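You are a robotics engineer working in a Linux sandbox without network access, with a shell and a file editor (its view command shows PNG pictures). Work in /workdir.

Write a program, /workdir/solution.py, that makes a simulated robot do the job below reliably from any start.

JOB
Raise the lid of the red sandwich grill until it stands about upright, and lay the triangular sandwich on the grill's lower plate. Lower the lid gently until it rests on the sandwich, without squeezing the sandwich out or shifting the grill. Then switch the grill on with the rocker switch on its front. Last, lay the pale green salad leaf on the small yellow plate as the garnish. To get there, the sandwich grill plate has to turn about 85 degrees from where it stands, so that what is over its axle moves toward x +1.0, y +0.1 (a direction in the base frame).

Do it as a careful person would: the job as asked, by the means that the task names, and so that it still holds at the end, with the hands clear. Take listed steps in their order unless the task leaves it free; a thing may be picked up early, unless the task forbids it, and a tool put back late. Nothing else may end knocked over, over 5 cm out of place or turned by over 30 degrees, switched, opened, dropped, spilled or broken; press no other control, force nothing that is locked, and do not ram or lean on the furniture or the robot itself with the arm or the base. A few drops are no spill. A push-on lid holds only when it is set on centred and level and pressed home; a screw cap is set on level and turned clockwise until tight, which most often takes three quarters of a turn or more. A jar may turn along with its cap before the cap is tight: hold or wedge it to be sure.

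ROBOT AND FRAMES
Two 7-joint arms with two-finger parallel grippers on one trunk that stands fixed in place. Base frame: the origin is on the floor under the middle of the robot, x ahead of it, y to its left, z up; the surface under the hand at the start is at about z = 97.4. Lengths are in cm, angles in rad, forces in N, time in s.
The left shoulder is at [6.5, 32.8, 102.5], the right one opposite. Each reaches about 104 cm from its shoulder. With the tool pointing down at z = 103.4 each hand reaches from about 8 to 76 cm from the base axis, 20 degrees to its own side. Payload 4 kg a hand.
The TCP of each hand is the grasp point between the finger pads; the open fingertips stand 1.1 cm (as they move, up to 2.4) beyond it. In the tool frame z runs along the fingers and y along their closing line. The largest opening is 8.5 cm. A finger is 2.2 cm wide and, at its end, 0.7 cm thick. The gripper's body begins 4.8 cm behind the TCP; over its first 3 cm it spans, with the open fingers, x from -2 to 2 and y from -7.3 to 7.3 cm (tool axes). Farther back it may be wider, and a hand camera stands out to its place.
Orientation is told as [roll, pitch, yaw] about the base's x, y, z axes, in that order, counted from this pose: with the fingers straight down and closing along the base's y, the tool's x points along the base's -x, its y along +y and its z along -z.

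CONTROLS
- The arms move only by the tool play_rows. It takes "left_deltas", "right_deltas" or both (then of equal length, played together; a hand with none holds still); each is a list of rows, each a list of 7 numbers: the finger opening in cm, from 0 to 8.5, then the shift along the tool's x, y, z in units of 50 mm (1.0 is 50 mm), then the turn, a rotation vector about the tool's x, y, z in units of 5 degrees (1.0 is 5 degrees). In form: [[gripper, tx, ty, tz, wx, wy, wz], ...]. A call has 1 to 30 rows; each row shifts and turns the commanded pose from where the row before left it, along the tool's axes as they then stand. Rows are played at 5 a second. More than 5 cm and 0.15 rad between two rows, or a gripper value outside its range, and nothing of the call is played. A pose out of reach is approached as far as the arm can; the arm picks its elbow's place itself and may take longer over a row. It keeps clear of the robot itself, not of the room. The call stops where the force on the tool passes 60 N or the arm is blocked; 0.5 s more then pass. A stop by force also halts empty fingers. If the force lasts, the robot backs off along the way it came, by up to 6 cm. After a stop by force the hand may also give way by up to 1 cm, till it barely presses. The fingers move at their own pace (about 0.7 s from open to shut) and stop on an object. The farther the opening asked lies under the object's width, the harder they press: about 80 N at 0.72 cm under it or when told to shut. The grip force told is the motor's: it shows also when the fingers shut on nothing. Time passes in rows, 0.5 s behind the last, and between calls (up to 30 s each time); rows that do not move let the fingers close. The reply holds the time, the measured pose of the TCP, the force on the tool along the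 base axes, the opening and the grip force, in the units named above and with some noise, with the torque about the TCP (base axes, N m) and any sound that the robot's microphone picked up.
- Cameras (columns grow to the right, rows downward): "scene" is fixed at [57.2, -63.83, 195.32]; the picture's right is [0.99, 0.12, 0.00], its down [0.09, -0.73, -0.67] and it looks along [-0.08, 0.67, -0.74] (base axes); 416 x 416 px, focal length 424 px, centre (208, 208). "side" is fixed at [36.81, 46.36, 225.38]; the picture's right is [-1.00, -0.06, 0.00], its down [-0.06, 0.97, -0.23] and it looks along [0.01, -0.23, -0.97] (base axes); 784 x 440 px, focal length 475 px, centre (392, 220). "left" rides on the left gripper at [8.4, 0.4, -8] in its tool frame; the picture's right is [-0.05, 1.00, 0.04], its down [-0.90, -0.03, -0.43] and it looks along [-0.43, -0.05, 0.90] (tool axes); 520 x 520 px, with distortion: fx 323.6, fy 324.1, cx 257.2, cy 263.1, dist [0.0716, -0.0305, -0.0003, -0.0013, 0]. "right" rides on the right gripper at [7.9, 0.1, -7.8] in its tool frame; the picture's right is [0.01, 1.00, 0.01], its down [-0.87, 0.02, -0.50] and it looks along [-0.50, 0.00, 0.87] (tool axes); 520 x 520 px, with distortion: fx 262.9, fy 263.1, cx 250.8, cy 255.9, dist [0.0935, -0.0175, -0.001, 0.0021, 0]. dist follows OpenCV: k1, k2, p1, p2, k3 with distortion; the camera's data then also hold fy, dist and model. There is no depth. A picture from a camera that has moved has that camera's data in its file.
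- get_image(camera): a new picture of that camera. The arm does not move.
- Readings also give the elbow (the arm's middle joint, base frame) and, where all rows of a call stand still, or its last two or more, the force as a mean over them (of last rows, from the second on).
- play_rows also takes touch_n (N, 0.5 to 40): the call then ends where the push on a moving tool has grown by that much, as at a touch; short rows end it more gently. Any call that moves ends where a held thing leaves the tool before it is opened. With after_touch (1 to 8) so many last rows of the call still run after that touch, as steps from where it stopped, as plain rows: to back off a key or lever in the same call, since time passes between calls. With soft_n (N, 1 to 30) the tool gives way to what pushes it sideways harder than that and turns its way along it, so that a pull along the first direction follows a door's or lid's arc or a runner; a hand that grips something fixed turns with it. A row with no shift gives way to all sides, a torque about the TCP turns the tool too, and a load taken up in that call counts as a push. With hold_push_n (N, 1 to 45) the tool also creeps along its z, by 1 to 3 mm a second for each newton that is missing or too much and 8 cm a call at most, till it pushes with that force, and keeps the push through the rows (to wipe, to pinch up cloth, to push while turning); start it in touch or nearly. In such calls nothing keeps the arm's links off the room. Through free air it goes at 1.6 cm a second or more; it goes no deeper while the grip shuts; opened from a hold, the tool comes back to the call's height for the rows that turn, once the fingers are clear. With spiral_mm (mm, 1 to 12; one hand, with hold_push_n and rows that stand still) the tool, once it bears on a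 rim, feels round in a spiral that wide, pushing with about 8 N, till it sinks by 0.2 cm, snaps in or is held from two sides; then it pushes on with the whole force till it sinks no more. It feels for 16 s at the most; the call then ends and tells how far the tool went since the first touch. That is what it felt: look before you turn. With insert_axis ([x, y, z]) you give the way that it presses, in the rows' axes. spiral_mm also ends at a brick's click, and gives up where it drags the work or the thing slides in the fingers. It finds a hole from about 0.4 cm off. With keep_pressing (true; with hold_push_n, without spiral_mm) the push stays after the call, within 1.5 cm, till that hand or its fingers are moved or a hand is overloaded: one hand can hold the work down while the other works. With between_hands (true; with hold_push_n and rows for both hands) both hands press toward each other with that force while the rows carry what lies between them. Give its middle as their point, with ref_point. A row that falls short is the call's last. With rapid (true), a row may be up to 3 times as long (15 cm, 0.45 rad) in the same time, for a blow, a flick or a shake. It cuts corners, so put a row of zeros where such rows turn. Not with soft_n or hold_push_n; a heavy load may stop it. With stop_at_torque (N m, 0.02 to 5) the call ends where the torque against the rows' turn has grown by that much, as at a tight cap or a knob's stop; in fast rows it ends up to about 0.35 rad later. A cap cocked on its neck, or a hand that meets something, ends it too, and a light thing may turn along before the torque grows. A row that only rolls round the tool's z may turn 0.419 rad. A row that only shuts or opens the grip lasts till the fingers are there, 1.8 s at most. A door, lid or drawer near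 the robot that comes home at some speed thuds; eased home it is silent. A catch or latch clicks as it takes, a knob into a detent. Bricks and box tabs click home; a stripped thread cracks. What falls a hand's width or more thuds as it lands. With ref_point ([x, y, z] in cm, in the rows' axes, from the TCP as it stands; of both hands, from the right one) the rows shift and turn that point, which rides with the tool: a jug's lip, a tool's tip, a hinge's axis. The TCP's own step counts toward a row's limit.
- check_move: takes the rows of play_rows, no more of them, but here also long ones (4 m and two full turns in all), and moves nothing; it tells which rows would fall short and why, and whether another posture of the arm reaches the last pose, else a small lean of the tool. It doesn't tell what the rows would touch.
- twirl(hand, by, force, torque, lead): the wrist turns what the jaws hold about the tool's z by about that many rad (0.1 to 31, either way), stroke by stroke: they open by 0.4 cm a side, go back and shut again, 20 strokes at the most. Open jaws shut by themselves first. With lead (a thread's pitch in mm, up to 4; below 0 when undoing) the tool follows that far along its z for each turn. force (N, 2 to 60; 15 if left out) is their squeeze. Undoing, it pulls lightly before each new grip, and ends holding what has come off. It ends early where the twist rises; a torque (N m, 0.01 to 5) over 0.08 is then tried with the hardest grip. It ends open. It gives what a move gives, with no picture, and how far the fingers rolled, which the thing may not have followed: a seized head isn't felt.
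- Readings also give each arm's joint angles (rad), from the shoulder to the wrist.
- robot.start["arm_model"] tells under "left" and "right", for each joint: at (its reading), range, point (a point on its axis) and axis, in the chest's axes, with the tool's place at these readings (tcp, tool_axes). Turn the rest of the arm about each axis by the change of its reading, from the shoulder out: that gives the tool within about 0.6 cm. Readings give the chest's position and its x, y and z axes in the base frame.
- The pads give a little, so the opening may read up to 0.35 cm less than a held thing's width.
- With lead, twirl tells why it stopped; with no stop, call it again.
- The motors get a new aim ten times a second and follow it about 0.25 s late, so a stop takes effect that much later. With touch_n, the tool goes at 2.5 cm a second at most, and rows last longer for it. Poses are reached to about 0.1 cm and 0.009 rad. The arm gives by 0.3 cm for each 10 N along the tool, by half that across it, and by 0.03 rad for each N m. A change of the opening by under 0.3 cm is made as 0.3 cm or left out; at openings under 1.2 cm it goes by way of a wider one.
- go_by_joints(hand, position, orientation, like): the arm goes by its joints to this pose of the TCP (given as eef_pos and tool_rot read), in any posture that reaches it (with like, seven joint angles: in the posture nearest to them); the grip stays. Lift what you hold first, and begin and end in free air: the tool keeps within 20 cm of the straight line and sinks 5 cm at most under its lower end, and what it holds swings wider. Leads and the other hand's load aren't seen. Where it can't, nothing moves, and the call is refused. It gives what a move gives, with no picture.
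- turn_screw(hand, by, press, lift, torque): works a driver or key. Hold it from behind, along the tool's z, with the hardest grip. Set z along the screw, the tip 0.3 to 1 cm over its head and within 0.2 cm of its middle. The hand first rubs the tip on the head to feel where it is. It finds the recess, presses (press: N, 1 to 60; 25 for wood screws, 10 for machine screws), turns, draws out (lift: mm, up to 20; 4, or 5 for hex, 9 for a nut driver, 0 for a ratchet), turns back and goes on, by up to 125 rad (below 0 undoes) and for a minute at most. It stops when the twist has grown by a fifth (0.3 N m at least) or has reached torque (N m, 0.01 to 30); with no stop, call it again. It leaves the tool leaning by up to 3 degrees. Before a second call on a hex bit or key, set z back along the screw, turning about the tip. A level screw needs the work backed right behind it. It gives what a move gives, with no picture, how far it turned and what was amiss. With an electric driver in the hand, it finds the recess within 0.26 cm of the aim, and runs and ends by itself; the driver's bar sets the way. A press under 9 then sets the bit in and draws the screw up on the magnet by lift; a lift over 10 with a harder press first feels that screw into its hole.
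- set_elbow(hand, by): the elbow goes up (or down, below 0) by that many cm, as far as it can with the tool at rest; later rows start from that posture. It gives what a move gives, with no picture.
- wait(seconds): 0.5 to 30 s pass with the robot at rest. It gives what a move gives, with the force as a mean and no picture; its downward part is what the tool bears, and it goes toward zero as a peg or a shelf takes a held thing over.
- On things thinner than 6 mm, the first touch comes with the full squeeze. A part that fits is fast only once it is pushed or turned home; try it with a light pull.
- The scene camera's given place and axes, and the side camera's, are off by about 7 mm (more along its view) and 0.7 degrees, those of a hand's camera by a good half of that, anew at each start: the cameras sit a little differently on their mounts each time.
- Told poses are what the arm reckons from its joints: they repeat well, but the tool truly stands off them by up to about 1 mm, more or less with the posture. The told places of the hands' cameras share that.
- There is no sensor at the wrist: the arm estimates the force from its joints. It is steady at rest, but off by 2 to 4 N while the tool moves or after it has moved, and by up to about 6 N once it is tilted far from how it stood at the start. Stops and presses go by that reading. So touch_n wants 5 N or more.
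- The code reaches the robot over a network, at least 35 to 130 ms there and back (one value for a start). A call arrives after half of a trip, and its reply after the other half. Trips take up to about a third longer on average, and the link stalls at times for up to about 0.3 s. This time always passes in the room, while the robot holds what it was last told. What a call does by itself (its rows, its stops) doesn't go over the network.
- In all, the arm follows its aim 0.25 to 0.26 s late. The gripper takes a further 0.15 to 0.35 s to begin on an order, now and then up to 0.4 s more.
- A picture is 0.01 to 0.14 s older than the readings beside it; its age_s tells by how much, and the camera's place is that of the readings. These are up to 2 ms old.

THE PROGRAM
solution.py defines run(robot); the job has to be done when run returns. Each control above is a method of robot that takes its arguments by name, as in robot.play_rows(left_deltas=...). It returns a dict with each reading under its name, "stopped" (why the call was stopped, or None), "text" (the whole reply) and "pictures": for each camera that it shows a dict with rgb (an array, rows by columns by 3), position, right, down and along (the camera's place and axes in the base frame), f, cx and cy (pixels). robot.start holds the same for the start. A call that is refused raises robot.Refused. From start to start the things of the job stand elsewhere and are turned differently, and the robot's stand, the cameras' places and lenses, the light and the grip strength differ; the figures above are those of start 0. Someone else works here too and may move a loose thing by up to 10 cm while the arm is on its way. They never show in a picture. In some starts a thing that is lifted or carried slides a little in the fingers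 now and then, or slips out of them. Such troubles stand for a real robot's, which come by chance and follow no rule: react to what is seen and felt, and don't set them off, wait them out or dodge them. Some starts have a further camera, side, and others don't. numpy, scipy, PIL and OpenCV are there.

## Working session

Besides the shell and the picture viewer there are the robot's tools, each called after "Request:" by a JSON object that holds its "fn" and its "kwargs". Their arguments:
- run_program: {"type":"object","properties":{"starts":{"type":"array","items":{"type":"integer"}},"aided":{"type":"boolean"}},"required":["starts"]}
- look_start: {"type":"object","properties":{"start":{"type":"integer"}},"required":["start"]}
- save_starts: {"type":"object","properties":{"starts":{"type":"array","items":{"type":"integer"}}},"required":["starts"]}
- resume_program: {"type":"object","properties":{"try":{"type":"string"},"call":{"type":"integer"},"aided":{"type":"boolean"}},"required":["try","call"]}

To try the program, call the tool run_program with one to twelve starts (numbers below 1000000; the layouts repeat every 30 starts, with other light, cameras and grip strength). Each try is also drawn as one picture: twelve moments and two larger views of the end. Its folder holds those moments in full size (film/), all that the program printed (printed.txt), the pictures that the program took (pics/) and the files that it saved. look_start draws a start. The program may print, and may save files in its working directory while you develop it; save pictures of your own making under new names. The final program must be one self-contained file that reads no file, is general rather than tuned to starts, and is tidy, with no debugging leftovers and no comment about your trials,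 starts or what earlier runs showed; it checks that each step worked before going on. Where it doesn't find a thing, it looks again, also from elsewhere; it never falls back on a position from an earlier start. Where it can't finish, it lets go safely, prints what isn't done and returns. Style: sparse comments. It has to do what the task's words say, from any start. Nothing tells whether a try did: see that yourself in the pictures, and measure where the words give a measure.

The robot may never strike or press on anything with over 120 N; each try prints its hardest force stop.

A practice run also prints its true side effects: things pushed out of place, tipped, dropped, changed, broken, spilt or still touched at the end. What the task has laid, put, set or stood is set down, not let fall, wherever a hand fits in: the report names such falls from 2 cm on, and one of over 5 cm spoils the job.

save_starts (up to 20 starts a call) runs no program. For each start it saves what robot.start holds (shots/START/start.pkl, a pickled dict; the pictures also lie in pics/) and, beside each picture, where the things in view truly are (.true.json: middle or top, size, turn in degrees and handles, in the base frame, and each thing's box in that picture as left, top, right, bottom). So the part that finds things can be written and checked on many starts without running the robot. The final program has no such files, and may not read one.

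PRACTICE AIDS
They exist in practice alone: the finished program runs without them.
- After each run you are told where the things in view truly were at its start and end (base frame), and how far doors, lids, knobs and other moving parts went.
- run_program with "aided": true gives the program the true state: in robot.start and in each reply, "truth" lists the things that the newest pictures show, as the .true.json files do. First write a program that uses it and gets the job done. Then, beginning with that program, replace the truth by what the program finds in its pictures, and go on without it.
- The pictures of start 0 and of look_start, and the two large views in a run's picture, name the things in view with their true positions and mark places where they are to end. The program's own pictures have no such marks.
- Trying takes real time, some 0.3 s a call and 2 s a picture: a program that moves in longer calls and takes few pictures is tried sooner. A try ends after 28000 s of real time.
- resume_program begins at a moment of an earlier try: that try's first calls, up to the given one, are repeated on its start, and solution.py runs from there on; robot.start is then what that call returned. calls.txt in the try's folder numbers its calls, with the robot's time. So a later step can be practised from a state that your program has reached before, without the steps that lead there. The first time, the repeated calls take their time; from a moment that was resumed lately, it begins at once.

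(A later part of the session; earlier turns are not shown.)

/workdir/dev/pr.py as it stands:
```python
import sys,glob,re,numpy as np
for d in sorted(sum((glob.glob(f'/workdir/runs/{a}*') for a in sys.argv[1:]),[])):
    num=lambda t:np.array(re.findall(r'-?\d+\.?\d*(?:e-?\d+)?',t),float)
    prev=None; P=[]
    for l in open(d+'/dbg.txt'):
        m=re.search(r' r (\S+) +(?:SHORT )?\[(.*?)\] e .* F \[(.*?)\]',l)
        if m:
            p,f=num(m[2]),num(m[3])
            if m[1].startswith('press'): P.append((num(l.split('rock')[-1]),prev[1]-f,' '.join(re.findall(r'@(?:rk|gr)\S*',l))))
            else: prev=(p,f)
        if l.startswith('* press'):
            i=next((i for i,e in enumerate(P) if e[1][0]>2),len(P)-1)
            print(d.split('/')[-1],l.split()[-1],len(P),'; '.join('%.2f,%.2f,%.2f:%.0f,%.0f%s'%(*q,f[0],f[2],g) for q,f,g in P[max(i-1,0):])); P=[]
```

```bash
cd /workdir; python3 dev/sm.py 024; python3 dev/pr.py 024 | tail -60
```

```text
024_start41 no-sa g[-0.06 -0.06 -0.07] yaw0.0 k-0.1 m0.99 H0,0,42,90 top97 bar0.6[0.2,1.0] J sa:t20h-169w191 w6.83/4.0 H0,0,42,90 top66 bar0.8[-0.5,1.4] pr:t40h16w156 L47 PT9 L249 le:t10h92w272 
    F ['9@191:press<swit', '8@192:press<swit', '7@136:swing<let_'] qmax [2.3 0.7 2.5 2.  2.  1.7 2. ] q6min 0.0
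024_start42 g[-0.06  0.07  0.2 ] yaw0.3 k-0.0 m0.98 H0,0,28,90 top97 bar0.7[0.3,1.2] sa:t20h-80w100 w6.16/3.0 H0,0,28,90 top66 bar0.4[-0.3,0.7] pr:t55h54w194 L59 PT3 L253 
   !JOINTS 191 r unwind<freshen<garnish<_ru q [ 1.8 0.5 2.6 1.6 2.6 -1.6 -2.7]
    
   !195 r travel<look<find<garnish<_ SHORT stops so far: 1 stopped in row 2 (right hand): the arm was blocked (arm near the robot's body); the commanded pose is now the meas
    J le:t20h74w254 
   !224 r pick<garnish<_run_code<_ru SHORT stops so far: 1 stopped in row 2 (right hand): the held thing left the tool @lf[39.9,1
    
    F ['8@122:swing<let_', '8@120:swing<let_', '7@50:swing<rais'] qmax [2.2 0.7 2.6 2.3 2.6 1.6 3.1] q6min -1.6
024_start43 g[-0.08  0.    0.1 ] yaw0.1 k-0.3 m0.99 H0,0,42,90 top97 bar0.7[0.7,1.3] J sa:t20h67w247 w6.55/3.6 H0,0,42,90 top66 bar0.7[-0.4,1.2] pr:t40h8w148 L48 PT5 L249 le:t20h-1w179 
    F ['10@59:swing<rais', '8@45:swing<rais', '8@44:swing<rais'] qmax [2.3 0.8 2.6 2.  2.1 1.5 2.2] q6min 0.1
024_start44 g[ 0.1  -0.03 -0.14] yaw-0.1 k-0.1 m0.99 H0,0,42,90 top97 bar0.4[-0.9,0.6] J sa:t30h71w251 w6.6/3.6 H0,0,42,90 top66 bar0.5[-0.8,1.1] pr:t40h10w150 L66 PT3 L241 le:t10h37w217 
    F ['13@64:swing<rais', '11@62:swing<rais', '10@129:swing<let_'] qmax [1.5 0.8 2.4 2.  2.1 1.8 2.1] q6min 0.3
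024_start45 no-sa g[-1.18 -0.46 -8.12] yaw-0.0 k-8.5 m0.99 H0,0,42,90 top97 bar0.4[-0.2,0.8] J sa:t20h-106w254 w5.95/3.7 H0,0,42,90 top66 bar0.6[-0.4,0.8] no-le pr:t55h17w137 L47 PT6 L210 J le:t10h104w284 
    F ['8@46:swing<rais', '8@48:swing<rais', '7@44:swing<rais'] qmax [2.  1.4 2.5 2.3 2.3 2.  3.1] q6min -0.2
024_start46 no-sa g[ 0.07 -0.11  0.01] yaw-0.1 k0.8 m0.98 H0,0,42,90 top97 bar0.7[0.6,1.1] J sa:t20h-4w176 w6.89/3.2 H0,0,42,90 top66 bar0.3[-0.5,0.5] pr:t40h13w153 L46 PF13 L43 pr:t40h13w153 <200:grip<take_bar<stea@rk-7.0> BRACE L46 PT18 L255 le:t20h56w236 
   !236 r grip<pick<garnish<_run_cod SHORT stopped in row 1 (right hand): the held thing left the tool @lf[36.5,-0.3,98.0](-33.0,
    
    F ['19@209:press<swit', '18@208:press<swit', '16@210:press<swit'] qmax [2.2 0.7 2.4 2.2 1.8 1.6 2. ] q6min 0.1
024_start47 no-sa g[ 0.13 -0.19 -0.19] yaw-0.3 k0.3 m0.99 H0,0,35,90 top97 bar0.5[0.1,0.9] w8.47/0.0 sa:t20h-21w159 w5.88/3.9 H0,0,35,90 top66 bar0.4[-0.5,0.9] pr:t50h55w125 L84 PT7 L74 pr:t55h25w145 BRACE L254 <211:press<switch_on<_r@gr[64.6,14.9,90.5](-84.0,0)> <212:press<switch_on<_r@gr[64.7,15.1,90.5](-83.0,0)> <214:press<switch_on<_r@sw[62.2,13.4,94.7](None,None)> <214:press<switch_on<_r@gr[64.9,15.4,90.5](-83.0,0)> PF25 <215:switch_on<_run_cod@sw[61.8,13.2,94.7](None,None)> <215:switch_on<_run_cod@gr[64.6,15.2,90.5](-84.0,0)> L247 pr:t55h26w146 BRACE L254 <256:press<switch_on<_r@lid11.5> <257:press<switch_on<_r@gr[64.8,15.3,90.5](-84.0,0)> <258:press<switch_on<_r@gr[64.9,15.5,90.5](-83.0,0)> <259:press<switch_on<_r@sandwichgrillcord[84.5,6.8,91.2](None,None)> <260:press<switch_on<_r@gr[65.1,15.6,90.5](-83.0,0)> <261:press<switch_on<_r@sw[62.0,13.3,94.8](None,None)> PF22 <262:switch_on<_run_cod@sw[61.7,13.2,94.8](None,None)> <262:switch_on<_run_cod@gr[64.8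,15.5,90.5](-84.0,0)> L255 pr:t55h26w146 BRACE L255 <305:press<switch_on<_r@gr[65.0,15.7,90.5](-83.0,0)> <307:press<switch_on<_r@gr[65.1,15.9,90.5](-83.0,0)> <308:press<switch_on<_r@gr[65.3,16.1,90.5](-82.0,0)> <309:press<switch_on<_r@sw[61.9,13.3,94.8](None,None)> PF24 <311:switch_on<_run_cod@sw[61.4,13.1,94.8](None,None)> <311:switch_on<_run_cod@gr[64.9,15.9,90.5](-83.0,0)> L248 
   Stopped: the grill's lamp did not come on. Not done: switching the grill on, laying the leaf on the plate. 
    F ['26@214:press<swit', '25@213:press<swit', '25@212:press<swit'] qmax [2.2 0.7 2.7 2.4 2.4 1.6 1.8] q6min -0.6
024_start48 g[-0.04 -0.04 -0.06] yaw0.1 k0.6 m0.99 H0,0,42,90 top97 bar0.7[0.7,1.4] J w8.48/0.1 sa:t40h22w202 w6.78/2.7 J H0,0,42,90 top66 bar0.5[-0.5,0.6] pr:t40h7w147 L51 PT12 L255 J le:t10h-68w292 
   !228 r grip<pick<garnish<_run_cod SHORT stopped in row 1 (right hand): the held thing left the tool @lf[29.8,14.1,95.9](21.0,0
    
    F ['13@196:press<swit', '11@59:swing<rais', '10@195:press<swit'] qmax [2.2 0.7 2.6 2.4 2.  1.7 1.7] q6min -0.0
024_start41 True 9 -0.50,0.02,-0.66:1,0; -0.45,0.01,-0.63:4,-0; -0.44,0.00,-0.64:6,-1@rk-6.4; -0.43,0.01,-0.63:9,-2; -0.26,-0.01,-0.70:8,-2@rk7.0
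024_start42 True 6 -0.44,0.02,-0.61:0,1; -0.27,0.03,-0.61:0,2@rk7.0
024_start43 True 8 -0.55,0.02,-0.67:2,0; -0.53,-0.02,-0.70:3,0; -0.46,-0.06,-0.69:4,-0@rk-6.5; -0.43,-0.05,-0.70:6,-1@rk-5.8; -0.26,0.05,-0.73:5,1@rk7.0
024_start44 True 3 -0.63,0.03,-0.65:1,-1@rk-6.1; -0.52,-0.04,-0.65:0,-1@rk7.0
024_start45 True 6 -0.38,-0.03,-0.64:1,-0; -0.35,-0.01,-0.64:3,-0@rk-6.4; -0.29,-0.03,-0.63:4,-0@rk-5.6; -0.11,-0.04,-0.64:4,-1@rk7.0
024_start46 False 10 -0.53,-0.14,-0.72:2,0; -0.51,-0.15,-0.70:3,2; -0.48,-0.15,-0.70:4,2; -0.46,-0.15,-0.70:7,2; -0.49,-0.05,-0.66:9,0@rk-6.5; -0.41,-0.07,-0.67:12,-2
024_start46 True 13 -0.55,-0.05,-0.52:0,-1; -0.50,-0.04,-0.57:3,-2; -0.52,-0.03,-0.56:6,-2; -0.51,-0.03,-0.57:8,-3@rk-6.5; -0.50,-0.03,-0.58:12,-4; -0.49,-0.03,-0.58:16,-6@rk-6.0; -0.35,-0.04,-0.59:17,-5@rk-4.5; -0.28,-0.03,-0.68:15,-3@rk7.0
024_start47 True 8 -0.43,-0.20,-0.75:2,-0; -0.41,-0.20,-0.75:4,0@rk-6.4; -0.36,-0.20,-0.75:5,-0; -0.19,-0.19,-0.79:5,-1@rk7.0
024_start47 False 18 -0.39,-0.22,-0.57:1,-2; -0.31,-0.21,-0.56:3,-2; -0.28,-0.19,-0.60:4,-2; -0.22,-0.18,-0.61:6,-3; -0.21,-0.18,-0.61:8,-3; -0.21,-0.18,-0.61:12,-4; -0.20,-0.18,-0.61:16,-5; -0.24,-0.08,-0.61:18,-5; -0.20,-0.10,-0.61:18,-6; -0.22,-0.10,-0.66:21,-8@gr[64.6,14.9,90.5](-84.0,0); -0.23,-0.10,-0.64:22,-8; -0.16,-0.07,-0.67:24,-9@gr[64.7,15.1,90.5](-83.0,0); -0.21,-0.09,-0.68:25,-8; -0.16,-0.07,-0.71:26,-8@gr[64.9,15.4,90.5](-83.0,0)
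024_start47 False 17 -0.38,0.04,-0.43:1,1; -0.31,0.03,-0.44:3,1; -0.27,0.02,-0.44:5,0; -0.24,0.05,-0.46:7,-0; -0.28,0.06,-0.48:9,0; -0.20,-0.02,-0.53:12,-1; -0.22,-0.02,-0.51:13,0; -0.27,0.02,-0.53:15,-0@gr[64.8,15.3,90.5](-84.0,0); -0.21,0.01,-0.53:17,-1; -0.18,0.05,-0.54:18,-2@gr[64.9,15.5,90.5](-83.0,0); -0.24,-0.02,-0.54:18,-1; -0.26,0.03,-0.54:18,1@gr[65.1,15.6,90.5](-83.0,0); -0.22,0.05,-0.55:21,-0
024_start47 False 21 -0.34,-0.19,-0.75:1,1; -0.30,-0.20,-0.75:3,0; -0.26,-0.20,-0.73:4,-0; -0.26,-0.20,-0.73:7,-1; -0.25,-0.21,-0.73:9,-2; -0.18,-0.18,-0.74:10,-1; -0.19,-0.17,-0.75:13,-2; -0.15,-0.15,-0.76:14,-1; -0.21,-0.12,-0.76:17,-2@gr[65.0,15.7,90.5](-83.0,0); -0.20,-0.20,-0.77:17,-2; -0.23,-0.15,-0.79:18,-2@gr[65.1,15.9,90.5](-83.0,0); -0.18,-0.10,-0.77:19,-1; -0.14,-0.17,-0.77:20,-1@gr[65.3,16.1,90.5](-82.0,0); -0.19,-0.15,-0.78:23,-0
024_start48 True 10 -0.44,-0.02,-0.62:2,0; -0.42,-0.02,-0.62:2,1; -0.38,-0.04,-0.62:5,0; -0.38,-0.06,-0.62:6,-1@rk-6.5; -0.37,-0.06,-0.62:9,-2; -0.21,-0.11,-0.72:12,-3@rk7.0
```

```bash
cd /workdir; cat src/f_job.py
```

```text
# ---------------------------------------------------------------- finding and getting about

class Kitchen:
    """What is known of the workplace, and moves and looks that use it."""

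    def __init__(self, robot):
        self.left, self.right = Arm(robot, 'left'), Arm(robot, 'right')
        self.grill = self.site = None
        self.things = {}

    @property
    def inward(self):
        return rz(self.grill[3])[:, 0]

    def fixtures(self):
        return [Solid(self.site, points) for points in NEIGHBOURS]

    def loose(self, without=None):
        return [Solid(self.things[kind.name], kind.points) for kind in (SANDWICH, LEAF, PLATE)
                if kind.name in self.things and kind is not without]

    def solids(self, without=None):
        return self.fixtures() + grill_solids(self.grill) + self.loose(without)

    def room(self, poses, opening, solids, load=()):
        return np.minimum(gaps(poses, hand_balls(opening), solids, self.site[2]),
                          gaps(poses, np.vstack([finger_balls(opening), *load]), solids) + 1)

    def travel(self, arm, goal, holding=None, load=(), **pace):
        """Moves through free air to a pose, on a way that keeps clear of everything known."""
        start = arm.goal = arm.p, arm.R
        stops = [goal]
        if self.grill is not None:
            other = self.right if arm is self.left else self.left
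            solids, out = [*self.solids(holding), other], -self.inward
            detours = [[], [3 * UP], [9 * UP], [7 * out], [7 * out + UP, 8 * out + 12 * UP], [16 * out], [22 * out]]
            least = np.inf
            for a, b in itertools.product(detours, repeat=2):
                way = [(start[0] + d, start[1]) for d in a] + [(goal[0] + d, goal[1]) for d in b[::-1]] + [goal]
                length = sum(norm(q[0] - p[0]) for p, q in zip([start, *way], way)) / 40
                if length < least:
                    poses = arm.path(way, step=3, turn=15)
                    tight = tightness(self.room(poses, arm.opening, solids, load))
                    cost = length + tight.max() + tight.sum() / 5 + 2 * max(arm.strain(*pose) for pose in poses) ** 2
                    if holding:
                        cost += max(0, COUNTER_EDGE + 6 - min(local(self.site, p)[0] for p, _ in way))
                    if cost < least:
                        stops, least = way, cost
        if arm.go(*stops, **pace):
            return norm(arm.p - goal[0]) < 0.3 or arm.settle(goal)
        return False

    def rest_pose(self, arm):
        return np.array([38, 30.0 * arm.side, 122]), aim(0, 25, 170)

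    def unwind(self, arm):
        """Brings the arm, in free air, into a posture that is far from its joints' limits."""
        self.travel(arm, self.rest_pose(arm))
        arm.swing_to(self.rest_pose(arm))

    def reach(self, arm, goal):
        """Moves the empty hand to a pose, from another posture if need be."""
        if self.travel(arm, goal):
            return True
        self.unwind(arm)
        return self.travel(arm, goal)

    def freshen(self, arm):
        if np.abs(arm.joints[[0, 2, 4]]).max() > 1.7 or arm.joints[5] < 0:
            self.unwind(arm)

    def get_ready(self, arm):
        arm.play([(arm.p + dz * UP, arm.R) for dz in (4, 8)])
        if not any(arm.swing_to((self.rest_pose(arm)[0] + [dx, 0, 0], aim(0, 25, spin)))
                   for dx, spin in ((0, 170), (5, 150), (5, 210), (8, 110))):
            raise Failed(f'the {arm.hand} arm cannot get into its working posture')

    def look(self, arm, eye, target, turn):
        """A view of a target from about `eye`, with the camera about `turn` degrees round from the hand's far side."""
        twist = bearing(eye - arm.shoulder) + 180 + turn
        shifts = [np.zeros(3)] if self.grill is None else [
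            dx * self.inward + dz * UP for dx in (0, -7, -14, 5, 10) for dz in (0, 6)]
        options = list(itertools.product(shifts, (0, -25, 25, -50, 50)))
        poses = [arm.viewpoint(eye + shift, target, twist + extra) for shift, extra in options]
        costs = np.array([norm(shift) / 20 + abs(extra) / 100 + 3 * arm.strain(*pose) ** 2
                          for (shift, extra), pose in zip(options, poses)])
        if self.grill is not None:
            costs += tightness(self.room(poses, arm.opening, self.solids()) - 2)
        self.reach(arm, poses[costs.argmin()])
        return arm.view()

    def look_at_grill(self, arm, eye, target, turn):
        return self.look(arm, placed(self.grill, eye), placed(self.grill, target), turn)

    def find_grill(self):
        """Finds the shut grill, and with it the counter's height and how the left camera sits."""
        arm, views = self.left, []
        sigma = [3, 3, 3, 8, 0.08, 0.01]
        for shift in np.array([[0, 0, 0], [-4, -10, 3], [-4, 18, 3]]):
            for eye, target, turn in (([42, 28, 131], [62, 15, 97], 78), ([44, 14, 136], [61, 12, 97], 25),
                                      ([42, -4, 131], [62, 11, 97], -50)):
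                views.append(self.look(arm, eye + shift, target + shift, turn))
            pose = rough_grill(views[-3:])
            if pose is None:
                continue
            pose, match, _ = fit_outline(views[-3:], View.redness, grill_shape, pose, sigma, (24, 12, 6, 4), True)
            if match < 0.6:
                arm.mount[:] = 0
                continue
            self.grill = self.site = pose
            views += [self.look_at_grill(arm, [-42, -10, 27], [-8, -2, 4], -60),
                      self.look_at_grill(arm, [-38, -2, 36], [-22, 3, 0], -20)]
            pose, match, _ = fit_outline(views[-5:], View.redness, grill_shape, pose, sigma, (12, 6, 3), True)
            if match > 0.7:
                self.grill = self.site = pose
                for kind in (SANDWICH, LEAF):
                    self.detect(views[-1], kind)
                return
        raise Failed('the grill was not found')

    def refit_grill(self, view, search):
        """Updates the grill's place and its lid's angle from one view; tells whether they matched."""
        moves = itertools.product((0, -5, 5, -10, 10), (0, -5, 5, -10, 10), (0, -15, 15)) if search else [(0, 0, 0)]
        sigma = [4, 4, 0.01, 10, 1e-4, 4] if search else [0.5, 0.5, 0.01, 1, 1e-4, 4]
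        best, best_score = None, 0.0
        for dx, dy, turn in moves:
            place = self.grill[:5] + [dx, dy, 0, turn, 0]
            for angle in (0, 12, 24)[:2 if search else 3] if lid_is_down(view, place) else (LID_STOP,):
                pose, match, visible = fit_outline([view], View.redness, grill_shape, np.r_[place, angle], sigma,
                                                   (30, 16, 8, 4) if search else (16, 8, 4))
                if match > 0.68 and visible > 0.2 and match ** 3 * visible > best_score:
                    best, best_score = pose, match ** 3 * visible
        if best is None:
            return False
        doubt = 1 if view.mount.any() else 3
        if norm(best[:2] - self.grill[:2]) < 0.5 * doubt and abs(best[3] - self.grill[3]) < 1.3 * doubt:
            best[:5] = self.grill[:5]
        self.grill = best
        return True

    def check_grill(self, arm):
        """Looks where the grill stands and how far its lid is open; returns the view."""
        eyes = ([-38, -4, 34], [-36, 6, 38], [-38, -12, 30]) if arm is self.left else ([-34, -20, 34], [-30, -12, 38])
        for eye, turn in zip(eyes, (-50, 10, -70)):
            view = self.look_at_grill(arm, eye, [-7, 0, 5], turn)
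            if self.refit_grill(view, search=False) or self.refit_grill(view, search=True):
                return view
        raise Failed('the grill was not found again')

    def on_counter(self, points):
        x, y, _ = np.moveaxis(local(self.site, points), -1, 0)
        return (x > COUNTER_EDGE - 2) & (x < np.where(np.abs(y) < 29, 12, -11)) & ~self.on_grill(points, 0)

    def on_grill(self, points, margin=3):
        x, y, _ = np.moveaxis(local(self.grill, points), -1, 0)
        return (x > margin - 14) & (x < 10.5 - margin) & (np.abs(y) < 15 - margin)

    def on_plate(self, points, margin=-3):
        return np.linalg.norm(local(self.things[PLATE.name], points)[..., :2], axis=-1) < 9.2 - margin

    def detect(self, view, kind, near=None):
        """Searches one view for a thing, on each surface where it can lie, and notes what it finds."""
        size, z = self.site[4], self.site[2]
        surfaces = [(kind, placed(self.site, [-20, 0, 0]), 62, self.on_counter)]
        if kind is SANDWICH and self.grill[5] > 45:
            surfaces.insert(0, (kind, placed(self.grill, HOT_PLATE), 24, lambda points: self.on_grill(points, 0)))
        if kind is LEAF and PLATE.name in self.things:
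            surfaces.append((LEAF_ON_PLATE, placed(self.things[PLATE.name], PLATE_FLOOR * UP), 20, self.on_plate))
        for look, centre, span, allowed in surfaces:
            screens = [*lid_parts(self.grill), placed(self.site, OVEN), placed(self.site, COOKER)]
            if centre[2] < z + 3:
                screens.append(placed(self.grill, BODY))
            if near is not None:
                centre, span = np.r_[near[:2], centre[2]], 13
            pose = spot(view, look, centre, span, size, screens, allowed, self.things.get(kind.name))
            if pose is not None:
                self.things[kind.name] = pose
                return pose
        return None

    def find(self, arm, kind):
        """Looks where the thing was last seen, then along the whole counter."""
        along = {SANDWICH.name: (27, 5, 45, -15), LEAF.name: (-8, 12, -30, 28), PLATE.name: (-32, -12, -50)}[kind.name]
        spots = [placed(self.site, [-28, y, 0]) for y in along]
        if kind is SANDWICH:
            spots.append(placed(self.grill, [-12, 0, 3]))
        if kind.name in self.things:
            spots.insert(0, self.things[kind.name][:3])
        for (height, turn), point in itertools.product(((33, 0), (28, -60), (28, 60)), spots):
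            view = self.look(arm, point - 4 * self.inward + height * UP, point - 2 * self.inward, turn)
            pose = self.detect(view, kind)
            if pose is not None:
                return pose
        raise Failed(f'the {kind.name} was not found')


# ---------------------------------------------------------------- the job

# A hold on the handle: where along it, the hand's lean to the side, and its tilts with the lid down and up.
Hold = collections.namedtuple('Hold', 'along skew low high', defaults=[82])
Grasp = collections.namedtuple('Grasp', 'arm kind thing grip points release')


class Job(Kitchen):
    """The steps of the job. While a hand holds something, `let_go` is the safe way to be rid of it."""

    let_go = None

    def free_hands(self):
        if self.let_go:
            self.let_go()

    def on_bar(self, hold, angle, slack=0.0):
        """The tool pose that has the lid's handle between the pads, or on the lower one if they are `slack` apart."""
        tilt = np.interp(angle, [0, 45, 65, 85, 100], [hold.low, max(hold.low, 45), 62, hold.high - 4, hold.high])
        R = rz(self.grill[3]) @ ry(-tilt) @ rx(hold.skew) @ rz(90) @ DOWN
        bar = placed(self.grill, with_lid(BAR + [0, hold.along, 0], angle))
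        return bar + slack / 2 * R[:, 1] * np.sign(R[2, 1]) - PAD_MIDDLE * R[:, 2], R

    def choose_hold(self):
        solids = self.fixtures() + self.loose()

        def cost(hold):
            poses = [self.on_bar(hold, angle) for angle in (0, 20, 45, 65, 75, 85, 100)]
            return (4 * max(self.left.strain(*pose, straight_wrist=True) for pose in poses) ** 2
                    + tightness(self.room(poses, 4, solids).min())
                    + abs(hold.along) / 12 + abs(hold.skew) / 20 + abs(hold.low - 42) / 30 + abs(hold.high - 82) / 20)

        options = itertools.product((0, 3, 6, -3, -6), (0, -8, -16, 8), (42, 35, 28), (82, 86, 90))
        return min(itertools.starmap(Hold, options), key=cost)

    def take_bar(self, hold, angle):
        arm = self.left
        p, R = self.on_bar(hold, angle)
        way = [self.on_bar(hold, a) for a in (50, 65, 80) if angle > 90] + [(p - 5 * R[:, 2], R)]
        arm.grip(4.8)
        if self.reach(arm, way[0]) and arm.go(*way, step=2, turn=3) and arm.settle((p, R)):
            for under in (0.2, 0.55):
                arm.grip(BAR_WIDTH * self.grill[4] - under)
                if arm.squeeze > 9:
                    self.let_go = lambda: self.let_down(hold, 9.5)
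                    return True
        self.leave_bar(hold)
        return False

    def leave_bar(self, hold):
        arm = self.left
        self.let_go = None
        if arm.opening < 4.2:
            arm.grip(4.2)
        p, R = arm.goal
        arm.go((p - 6 * R[:, 2], R), *[self.on_bar(hold, a) for a in (80, 65, 50) if self.grill[5] > 90], step=2, turn=3)
        arm.grip(OPEN)

    def outward(self, angle):
        return -(rz(self.grill[3]) @ ry(angle + BAR_ANGLE))[:, 0]

    def swing(self, hold, end):
        """Carries the gripped handle along its arc; returns the angle reached.

        Low down the hand gives way, so as not to drag the grill. Higher up it keeps to
        the arc, or the handle would roll off the pads.
        """
        arm, start = self.left, self.grill[5]
        give = (arm.p - self.on_bar(hold, start)[0]) @ self.outward(start)
        for angle in np.linspace(start, end, int(abs(end - start) / 7) + 2)[1:]:
            p, R = self.on_bar(hold, angle)
            if not arm.go((p + give * self.outward(angle), R), step=1.3, turn=3):
                break
            pull = arm.force @ self.outward(angle) - 1
            if angle > 30:
                give, pull = 0.65 * give, pull - np.clip(pull, -5, 5)
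            give += np.clip(pull / 27, -0.45, 0.45)
        x, _, z = local(self.grill, arm.p + PAD_MIDDLE * arm.R[:, 2]) - HINGE
        self.grill = np.r_[self.grill[:5], bearing([-x, z]) - BAR_ANGLE]
        return self.grill[5]

    def let_down(self, hold, end):
        """Lowers the gripped lid. Once past its balance it only lies on the lower finger, so nothing presses on it."""
        arm = self.left
        for _ in range(3):
            if self.grill[5] > 71:
                self.swing(hold, 66)
        start, bar = self.grill[5], BAR_WIDTH * self.grill[4]
        offset = arm.goal[0] - self.on_bar(hold, start)[0]
        slow = max(min(start, 48) - 20, end + 1)
        angles = np.r_[np.arange(start, slow, -2), np.arange(slow, end, -0.8), end]
        slacks = np.interp(angles, [slow, min(start, 48)], [3.4, 0.3])
        fades = np.interp(angles, [max(start - 16, slow), start], [0, 1])
        poses = [self.on_bar(hold, angle, slack) for angle, slack in zip(angles, slacks)]
        poses = [(p + fade * offset, R) for (p, R), fade in zip(poses, fades)]
        arm.grip(bar + 0.3)
        for _ in range(3):
            at = int(np.argmin([norm(p - arm.p) for p, _ in poses]))
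            if arm.go(poses[at], step=1) and arm.play(poses[at:], bar + slacks[at:]):
< truncated lines 296-342 >
...rooms[1:].argmax()], R), room)))
        best, least = None, np.inf
        for cost, plan in sorted(options, key=lambda option: option[0]):
            if cost < least:
                p, R = plan[0]
                cost += self.plan_set_down(arm, R, set_down + (p[2] - thing[2]) * UP, opening, solids)[0]
                if cost < least:
                    best, least = plan, cost
        return best

    def plan_set_down(self, arm, R, p, opening, solids):
        turns = np.arange(-180, 180, 15)
        poses = [(p, rz(turn) @ R) for turn in turns]
        room = np.minimum(self.room([(p + 3 * UP, Q) for _, Q in poses], opening, solids), gaps(poses, hand_balls(opening), solids))
        costs = tightness(room - 1) + [4 * arm.strain(*pose) ** 2 + abs(arm.twist(*pose) - arm.twist(p, R)) / 400 for pose in poses]
        return costs.min(), poses[costs.argmin()]

    def pick(self, arm, kind, closing, opening, shut, rolls, set_down):
        """Grips a thing across its middle and lifts it; returns the Grasp, or None."""
        arm.grip(opening)
        for _ in range(4):
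            planned = self.things[kind.name]
            grip, before, room = self.plan_grip(arm, kind, closing, opening, shut, rolls, set_down)
            if kind is LEAF and room < 0.3:
                self.draw_out_leaf()
                return None
            if room < -1:
                raise Failed(f'there is no room to grip the {kind.name}')
            if not self.reach(arm, before):
                return None
            thing = self.detect(arm.view(), kind, near=planned)
            if thing is None:
                thing = self.find(arm, kind)
                if norm(thing[:3] - planned[:3]) > 1 or not self.reach(arm, before):
                    continue
            turn = wrap(thing[3] - planned[3]) if kind is SANDWICH else wrap(2 * (thing[3] - planned[3])) / 2
            if norm(thing[:3] - planned[:3]) > 2.5 or abs(turn) > 25:
                continue
            grip, before = ((thing[:3] + rz(turn) @ (p - planned[:3]), rz(turn) @ R) for p, R in (grip, before))
            grasp = Grasp(arm, kind, thing, grip, (placed(thing, kind.points) - grip[0]) @ grip[1], min(opening, shut + 2))
            if not (arm.settle(before) and arm.go(grip, step=1.2)):
                arm.go(before, step=2)
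                return None
            if kind is LEAF:
                # It folds as it is squeezed, and its rib needs room to go down.
                arm.grip(0.92 * LEAF_WIDTH * thing[4])
                grasp = grasp._replace(grip=(grip[0] + 0.9 * UP, grip[1]))
                arm.go(grasp.grip, step=0.5)
            arm.grip(shut)
            self.let_go = lambda: self.put_back(grasp)
            if not arm.go(before, step=1):
                arm.go(before, step=1)
            if self.holds(grasp, arm.view()):
                return grasp
            self.set_down(grasp, grasp.grip)
            return None
        return None

    def holds(self, grasp, view):
        """Whether the thing is between the fingers: felt there or, since the leaf hardly resists, seen there."""
        arm = grasp.arm
        if grasp.kind is LEAF:
            image, expected = view.paleness(), view.cover([arm.p + grasp.points @ arm.R.T]) & view.free()
            if np.sum(image[expected] > 1.4 * np.percentile(image[view.free()], 20) + 10) > 0.6 * expected.sum():
                return True
        felt = arm.squeeze
        for _ in range(5):
            if felt < 1.5:
                arm.play([arm.goal])
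                felt += arm.squeeze
        return felt >= 1.5

    def carry(self, grasp, goal):
        """Takes the held thing to a pose; returns the view from there, or None if it was lost on the way."""
        arm = grasp.arm
        corners = grasp.points[ConvexHull(grasp.points).vertices]
        for _ in range(4):
            arrived = self.travel(arm, goal, grasp.kind, np.c_[corners, np.full(len(corners), 1.3)], step=2.5, turn=6)
            if not arrived:
                arm.go((arm.p + 2 * UP, arm.R), step=1)
            view = arm.view()
            if not self.holds(grasp, view):
                self.open_hand(grasp)
                return None
            if arrived:
                return view
        self.put_back(grasp)
        return None

    def set_down(self, grasp, pose):
        arm = grasp.arm
        if not arm.go(pose, step=0.6) and arm.p[2] > pose[0][2] + 0.7:
            arm.go(pose, step=0.6)
        self.open_hand(grasp)

    def put_back(self, grasp):
        p, R = grasp.grip
        self.travel(grasp.arm, (p + 3 * UP, R), grasp.kind, step=2.5, turn=6)
        self.set_down(grasp, grasp.grip)

    def open_hand(self, grasp):
        arm, (p, R) = grasp.arm, grasp.grip
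        turn = bearing((arm.R @ R.T)[:, 0])
        self.things[grasp.kind.name] = grasp.thing + [*(arm.p - p), turn, 0]
        self.let_go = None
        arm.grip(grasp.release)
        arm.go((arm.goal[0] + (np.ptp(grasp.kind.points[:, 2]) + 1) * arm.R[:, 2] / arm.R[2, 2], arm.goal[1]), step=1.5)

    def lies_on_grill(self, sandwich):
        return self.on_grill(placed(sandwich, SANDWICH.points), 1).all()

    def load_sandwich(self):
        arm = self.left
        for _ in range(7):
            self.freshen(arm)
            sandwich = self.find(arm, SANDWICH)
            if self.lies_on_grill(sandwich):
                return
            target = placed(self.grill, HOT_PLATE)
            width = SANDWICH_WIDTH * (sandwich[4] + self.site[4]) / 2
            grasp = self.pick(arm, SANDWICH, 90, OPEN, width - 0.95, (0,), target)
            if grasp:
                height = grasp.grip[0][2] - grasp.thing[2]
                p, R = self.plan_set_down(arm, grasp.grip[1], target + height * UP, OPEN, self.solids(SANDWICH))[1]
                if self.carry(grasp, (p + 3 * UP, R)):
                    self.set_down(grasp, (p, R))
                    sandwich = self.detect(self.check_grill(arm), SANDWICH)
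                    if sandwich is not None and self.lies_on_grill(sandwich):
                        return
        raise Failed('the sandwich did not get onto the grill')

    def park_left(self):
        self.reach(self.left, (np.array([32.0, 50, 123]), aim(20, 20, 170)))

    def change_hands(self):
        """Parks the left hand and finds how the right camera sits, by the grill."""
        self.park_left()
        arm = self.right
        views = [self.check_grill(arm), self.look_at_grill(arm, [-26, -6, 36], [-12, -2, 4], 40),
                 self.look_at_grill(arm, [-30, -20, 36], [-24, -16, 0], -10)]
        fit_outline(views, View.redness, grill_shape, self.grill, [0.1, 0.1, 0.05, 0.3, 1e-4, 2], (14, 7, 3), True)
        for kind in (PLATE, LEAF):
            self.detect(views[-1], kind)

    def plan_press(self, height):
        """Poses that bring one fingertip corner to the rocker: farther off, on the counter and just before it.

        Also tells the room that they leave to the leaf.
        """
        solids = self.solids(LEAF)
        leaf = [Solid(self.things[LEAF.name], LEAF.points)] if LEAF.name in self.things else []
        options = []
        for heading, tilt, spin in itertools.product(range(0, 51, 10), (40, 45, 50, 55), range(70, 181, 10)):
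            R = aim(self.grill[3] + heading, tilt, spin)
            if np.abs(self.inward @ R).min() < 0.27:
                continue
            corners = SHUT_TIPS @ R.T
            p = placed(self.grill, ROCKER + [-0.95, 0, height]) - corners[(corners @ self.inward).argmax()]
            lowest = p[2] + corners[:, 2].min() - self.site[2]
            way = (p - 3 * R[:, 2] - 1.5 * self.inward + UP, R), (p - lowest * UP, R), (p, R)
            to_leaf = gaps(way, np.vstack([finger_balls(0), hand_balls(0)]), leaf).min()
            room = min(gaps(way, hand_balls(0), solids).min() - 0.9, 4 * lowest,
                       gaps(way, hand_balls(0), [], self.site[2]).min() + 0.5)
            cost = tightness(room) + tightness(max(3 * to_leaf, 0.6)) / 2 + 2 * self.right.strain(p, R) ** 2
            options.append((cost, way, to_leaf))
        return min(options, key=lambda option: option[0])[1:]

    def feel_counter(self, pose):
        """Corrects the counter's height by a touch; in this pose the fingertips should just be on it."""
        arm, (p, R) = self.right, pose
        if arm.go((p + 0.8 * UP, R), step=1.2):
            arm.go((p - 1.3 * UP, R), step=0.075, touch_n=5)
            rise = np.eye(6)[2] * (arm.p[2] - p[2])
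            if arm.stopped and norm(rise) < 0.7:
                self.grill, self.site = self.grill + rise, self.site + rise

    def press(self, steadied):
        """Creeps onto the rocker till it clicks; gives up where the fingertip or the grill slides."""
        arm = self.right
        (start, R), tare = arm.goal, arm.force
        most, play = (36, 1.0) if steadied else (11, 0.3)
        p, push, touch = start, 0, None
        for _ in range(26):
            p = p + (0.12 if push < 8 else 0.2) * self.inward
            moved = arm.go((p, R))
            if 'click' in arm.text:
                return True
            push, depth = (tare - arm.force) @ self.inward, (arm.p - start) @ self.inward
            astray = arm.p - start - depth * self.inward
            if push < 2:
                touch = None
            elif touch is None:
                touch = depth
            if not moved or push > most or (push > 2 and (depth > touch + play or norm(astray) > 0.33)):
                break
            p = p - 0.4 * astray
        return False

    def lamp_glow(self, view):
        return view.rgb.min(2)[view.cover([placed(self.grill, LAMP + BALL * 0.8)])].max(initial=0)

    def steady_grill(self):
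        """Takes the resting lid's handle from above, over the switch, so that the grill cannot slide."""
        solids = [*self.solids(), self.right]

        def cost(hold):
            pose = self.on_bar(hold, self.grill[5])
            room = gaps([pose], hand_balls(4.8), solids)[0]
            return 4 * self.left.strain(*pose) ** 2 + tightness(room) + hold.low / 30 + hold.along / 2

        options = itertools.product((-7, -5, -3), (-10, -20, -30, -40), (-16, 0, 16, 32))
        hold = min(itertools.starmap(Hold, options), key=cost)
        if self.take_bar(hold, self.grill[5]):
            self.let_go = lambda: self.leave_bar(hold)
        return self.let_go is not None

    def switch_on(self):
        arm = self.right
        self.change_hands()
        for attempt, height in enumerate((-0.76, -0.66, -0.52, -0.8)):
            if self.plan_press(height)[1] < 0.2:
                self.draw_out_leaf()
            far, grounded, (p, R) = self.plan_press(height)[0]
            arm.grip(0)
            if self.reach(arm, far):
                seen_level = self.site[2]
                self.feel_counter(grounded)
                before = p + (self.site[2] - seen_level) * UP, R
                ready = arm.settle(before)
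                steadied = attempt > 0 and self.steady_grill()
                dark = self.lamp_glow(arm.view())
                clicked = ready and self.press(steadied)
                arm.go(before, step=0.7)
                glow = self.lamp_glow(arm.view())
                if attempt > 0:
                    self.free_hands()
                    self.park_left()
                arm.go(far, step=1.5)
                if glow > dark + 70 or (clicked and glow > 140):
                    return
            self.check_grill(arm)
        raise Failed("the grill's lamp did not come on")

    def draw_out_leaf(self):
        """Sets a fingertip into the leaf's hollow and slides it away from the grill."""
        arm, solids = self.right, self.solids(LEAF)
        leaf = self.find(arm, LEAF)
        options = []
        for heading, tilt, spin in itertools.product(range(-30, 61, 15), (25, 35, 45, 55), (90, 135, 180)):
            R = aim(self.grill[3] + heading, tilt, spin)
            corners = SHUT_TIPS @ R.T
            p = leaf[:3] + 0.45 * UP - corners[corners[:, 2] < corners[:, 2].min() + 0.01].mean(0)
            way = [(p - 3 * R[:, 2] + UP, R), (p + 1.5 * UP, R), (p, R), (p - 6 * self.inward, R)]
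            room = self.room(way, 0, solids).min()
            if room > 0:
                options.append((tightness(room) + 2 * max(arm.strain(*pose) for pose in way) ** 2 + tilt / 60, way))
        arm.grip(0)
        if options:
            far, *way = min(options, key=lambda option: option[0])[1]
            if self.reach(arm, far):
                arm.go(*way, step=0.6)
                arm.go((arm.goal[0] + 3 * UP, far[1]), step=1)
        self.find(arm, LEAF)

    def serve(self, grasp):
        """Takes the held leaf to the plate, wherever that stands by then, and lays it down."""
        height = grasp.grip[0][2] - grasp.thing[2]
        for _ in range(3):
            plate = self.things[PLATE.name]
            target = placed(plate, PLATE_FLOOR * UP) + height * UP
            p, R = self.plan_set_down(grasp.arm, grasp.arm.goal[1], target, grasp.release, self.solids(LEAF))[1]
            view = self.carry(grasp, (p + 3.2 * UP, R))
            if not view:
                return
            now = self.detect(view, PLATE, near=plate)
            if now is None:
                break
            if norm(now[:2] - plate[:2]) < 1:
                self.set_down(grasp, (p, R))
                return
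        self.put_back(grasp)

    def garnish(self):
        arm = self.right
        self.reach(arm, (placed(self.site, [-31, -20, 20]), aim(15, 20, 180)))
        for _ in range(8):
            self.freshen(arm)
            arm.grip(max(arm.opening, 5))
            plate = self.find(arm, PLATE)
            leaf = self.find(arm, LEAF)
            if self.on_plate(leaf[:3], 6):
                return
            width = LEAF_WIDTH * leaf[4]
            grasp = self.pick(arm, LEAF, 0, width + 2, 0.78 * width, (0, -6, 6, -12, 12), placed(plate, PLATE_FLOOR * UP))
            if grasp:
                self.serve(grasp)
        raise Failed('the leaf did not get onto the plate')

    def withdraw(self):
        self.free_hands()
        for arm in (self.right, self.left):
            if self.grill is not None and norm(arm.p - self.rest_pose(arm)[0]) > 1:
                self.reach(arm, self.rest_pose(arm))


def run(robot):
    job = Job(robot)
    steps = [('raising the lid', job.raise_lid), ('laying the sandwich on the grill', job.load_sandwich),
             ('lowering the lid', job.lower_lid), ('switching the grill on', job.switch_on),
             ('laying the leaf on the plate', job.garnish)]
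    try:
        job.get_ready(job.right)
        job.get_ready(job.left)
        job.find_grill()
        while steps:
            steps[0][1]()
            steps.pop(0)
    except (Failed, robot.Refused) as reason:
        print(f'Stopped: {reason}. Not done: {", ".join(name for name, _ in steps)}.')
    job.withdraw()
```

```bash
cd /workdir; sed -n 290,345p src/f_job.py; ls runs/024_start47/pics | head -60; grep -n -i "glow\|image\|view" runs/024_start47/dbg.txt | sed -n 1,60p | cut -c1-160
```

```text
        poses = [self.on_bar(hold, angle, slack) for angle, slack in zip(angles, slacks)]
        poses = [(p + fade * offset, R) for (p, R), fade in zip(poses, fades)]
        arm.grip(bar + 0.3)
        for _ in range(3):
            at = int(np.argmin([norm(p - arm.p) for p, _ in poses]))
            if arm.go(poses[at], step=1) and arm.play(poses[at:], bar + slacks[at:]):
                break
        arm.go(self.on_bar(hold, end + 3), step=0.6)
        self.grill = np.r_[self.grill[:5], end + 3]
        self.leave_bar(hold)

    def raise_lid(self):
        for _ in range(3):
            hold = self.choose_hold()
            if self.take_bar(hold, self.grill[5] if self.grill[5] > 3 else 0):
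                if self.swing(hold, LID_STOP - 3) > 90:
                    self.leave_bar(hold)
                else:
                    self.let_down(hold, -2)
            self.check_grill(self.left)
            if self.grill[5] > 85:
                return
            self.unwind(self.left)
        raise Failed('the lid does not stay open')

    def lower_lid(self):
        for short in (0, 4, 8, 0):
            self.freshen(self.left)
            self.grill = np.r_[self.grill[:5], LID_STOP - short]
            hold = self.choose_hold()
            if self.take_bar(hold, self.grill[5]):
                self.let_down(hold, 9.5)
            self.check_grill(self.left)
            if self.grill[5] < 4:
                raise Failed('the lid has shut with no sandwich under it')
            if self.grill[5] < 30:
                return
        raise Failed('the lid did not come down')

    def plan_grip(self, arm, kind, closing, opening, shut, rolls, set_down):
        """The grip and the pose before it that suit picking up and setting down best, and the room that they leave."""
        thing, solids = self.things[kind.name], self.solids(kind)
        tips = box([-1.1, -shut / 2 - 0.7, tip_reach(shut)], [1.1, shut / 2 + 0.7, tip_reach(shut)])
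        clear = max(np.ptp(kind.points[:, 2]) + 1.2, 3)
        options = []
        for flip, lean, roll in itertools.product((0, 180), range(-40, 41, 10), rolls):
            R = rz(thing[3] + closing - 90 + flip) @ rx(roll) @ ry(lean) @ DOWN
            p = thing[:3] + (0.4 - (tips @ R[2]).min()) * UP
            befores = [p + clear * R[:, 2] / R[2, 2], p + clear * UP]
            rooms = self.room([(q, R) for q in (p, *befores)], opening, solids)
            room = min(rooms[0], rooms[1:].max())
            cost = 2 * tightness(room) + 4 * arm.strain(p, R) ** 2 + ((lean - 8) / 40) ** 2 + (roll / 7) ** 2
            options.append((cost + 5 * (room < 0.3), ((p, R), (befores[rooms[1:].argmax()], R), room)))
        best, least = None, np.inf
        for cost, plan in sorted(options, key=lambda option: option[0]):
            if cost < least:
000_left.json
000_left.png
000_right.json
000_right.png
000_scene.json
000_scene.png
000_side.json
000_side.png
008_left.json
008_left.png
011_left.json
011_left.png
013_left.json
013_left.png
016_left.json
016_left.png
018_left.json
018_left.png
048_left.json
048_left.png
051_left.json
051_left.png
054_left.json
054_left.png
060_left.json
060_left.png
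063_left.json
063_left.png
069_left.json
069_left.png
092_left.json
092_left.png
096_right.json
096_right.png
099_right.json
099_right.png
101_right.json
101_right.png
108_right.json
108_right.png
119_right.json
119_right.png
123_right.json
123_right.png
136_right.json
136_right.png
157_right.json
157_right.png
165_right.json
165_right.png
177_right.json
177_right.png
197_right.json
197_right.png
205_right.json
205_right.png
217_right.json
217_right.png
242_right.json
242_right.png
8:  VIEW 0 look<find_grill<_run_code<
10:  VIEW 1 look<find_grill<_run_code<
12:  VIEW 2 look<find_grill<_run_code<
15:  VIEW 3 look<look_at_grill<find_gr
17:  VIEW 4 look<look_at_grill<find_gr
53:  VIEW 5 look<look_at_grill<check_g
57:  VIEW 6 look<find<load_sandwich<_r
63:  VIEW 7 pick<load_sandwich<_run_co
71:  VIEW 8 pick<load_sandwich<_run_co
74:  VIEW 9 carry<load_sandwich<_run_c
80:  VIEW 10 look<look_at_grill<check_g
106:  VIEW 11 look<look_at_grill<check_g
113:  VIEW 12 look<look_at_grill<check_g
118:  VIEW 13 look<look_at_grill<change_
120:  VIEW 14 look<look_at_grill<change_
136:  VIEW 15 switch_on<_run_code<_run_m
137:* lamp_glow 84.0
148:  VIEW 16 switch_on<_run_code<_run_m
149:* lamp_glow 74.0
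152:  VIEW 17 look<look_at_grill<check_g
170:  VIEW 18 switch_on<_run_code<_run_m
171:* lamp_glow 254.0
192:  VIEW 19 switch_on<_run_code<_run_m
193:* lamp_glow 247.0
200:  VIEW 20 look<look_at_grill<check_g
218:  VIEW 21 switch_on<_run_code<_run_m
219:* lamp_glow 254.0
239:  VIEW 22 switch_on<_run_code<_run_m
240:* lamp_glow 255.0
247:  VIEW 23 look<look_at_grill<check_g
265:  VIEW 24 switch_on<_run_code<_run_m
266:* lamp_glow 255.0
290:  VIEW 25 switch_on<_run_code<_run_m
291:* lamp_glow 248.0
298:  VIEW 26 look<look_at_grill<check_g
```

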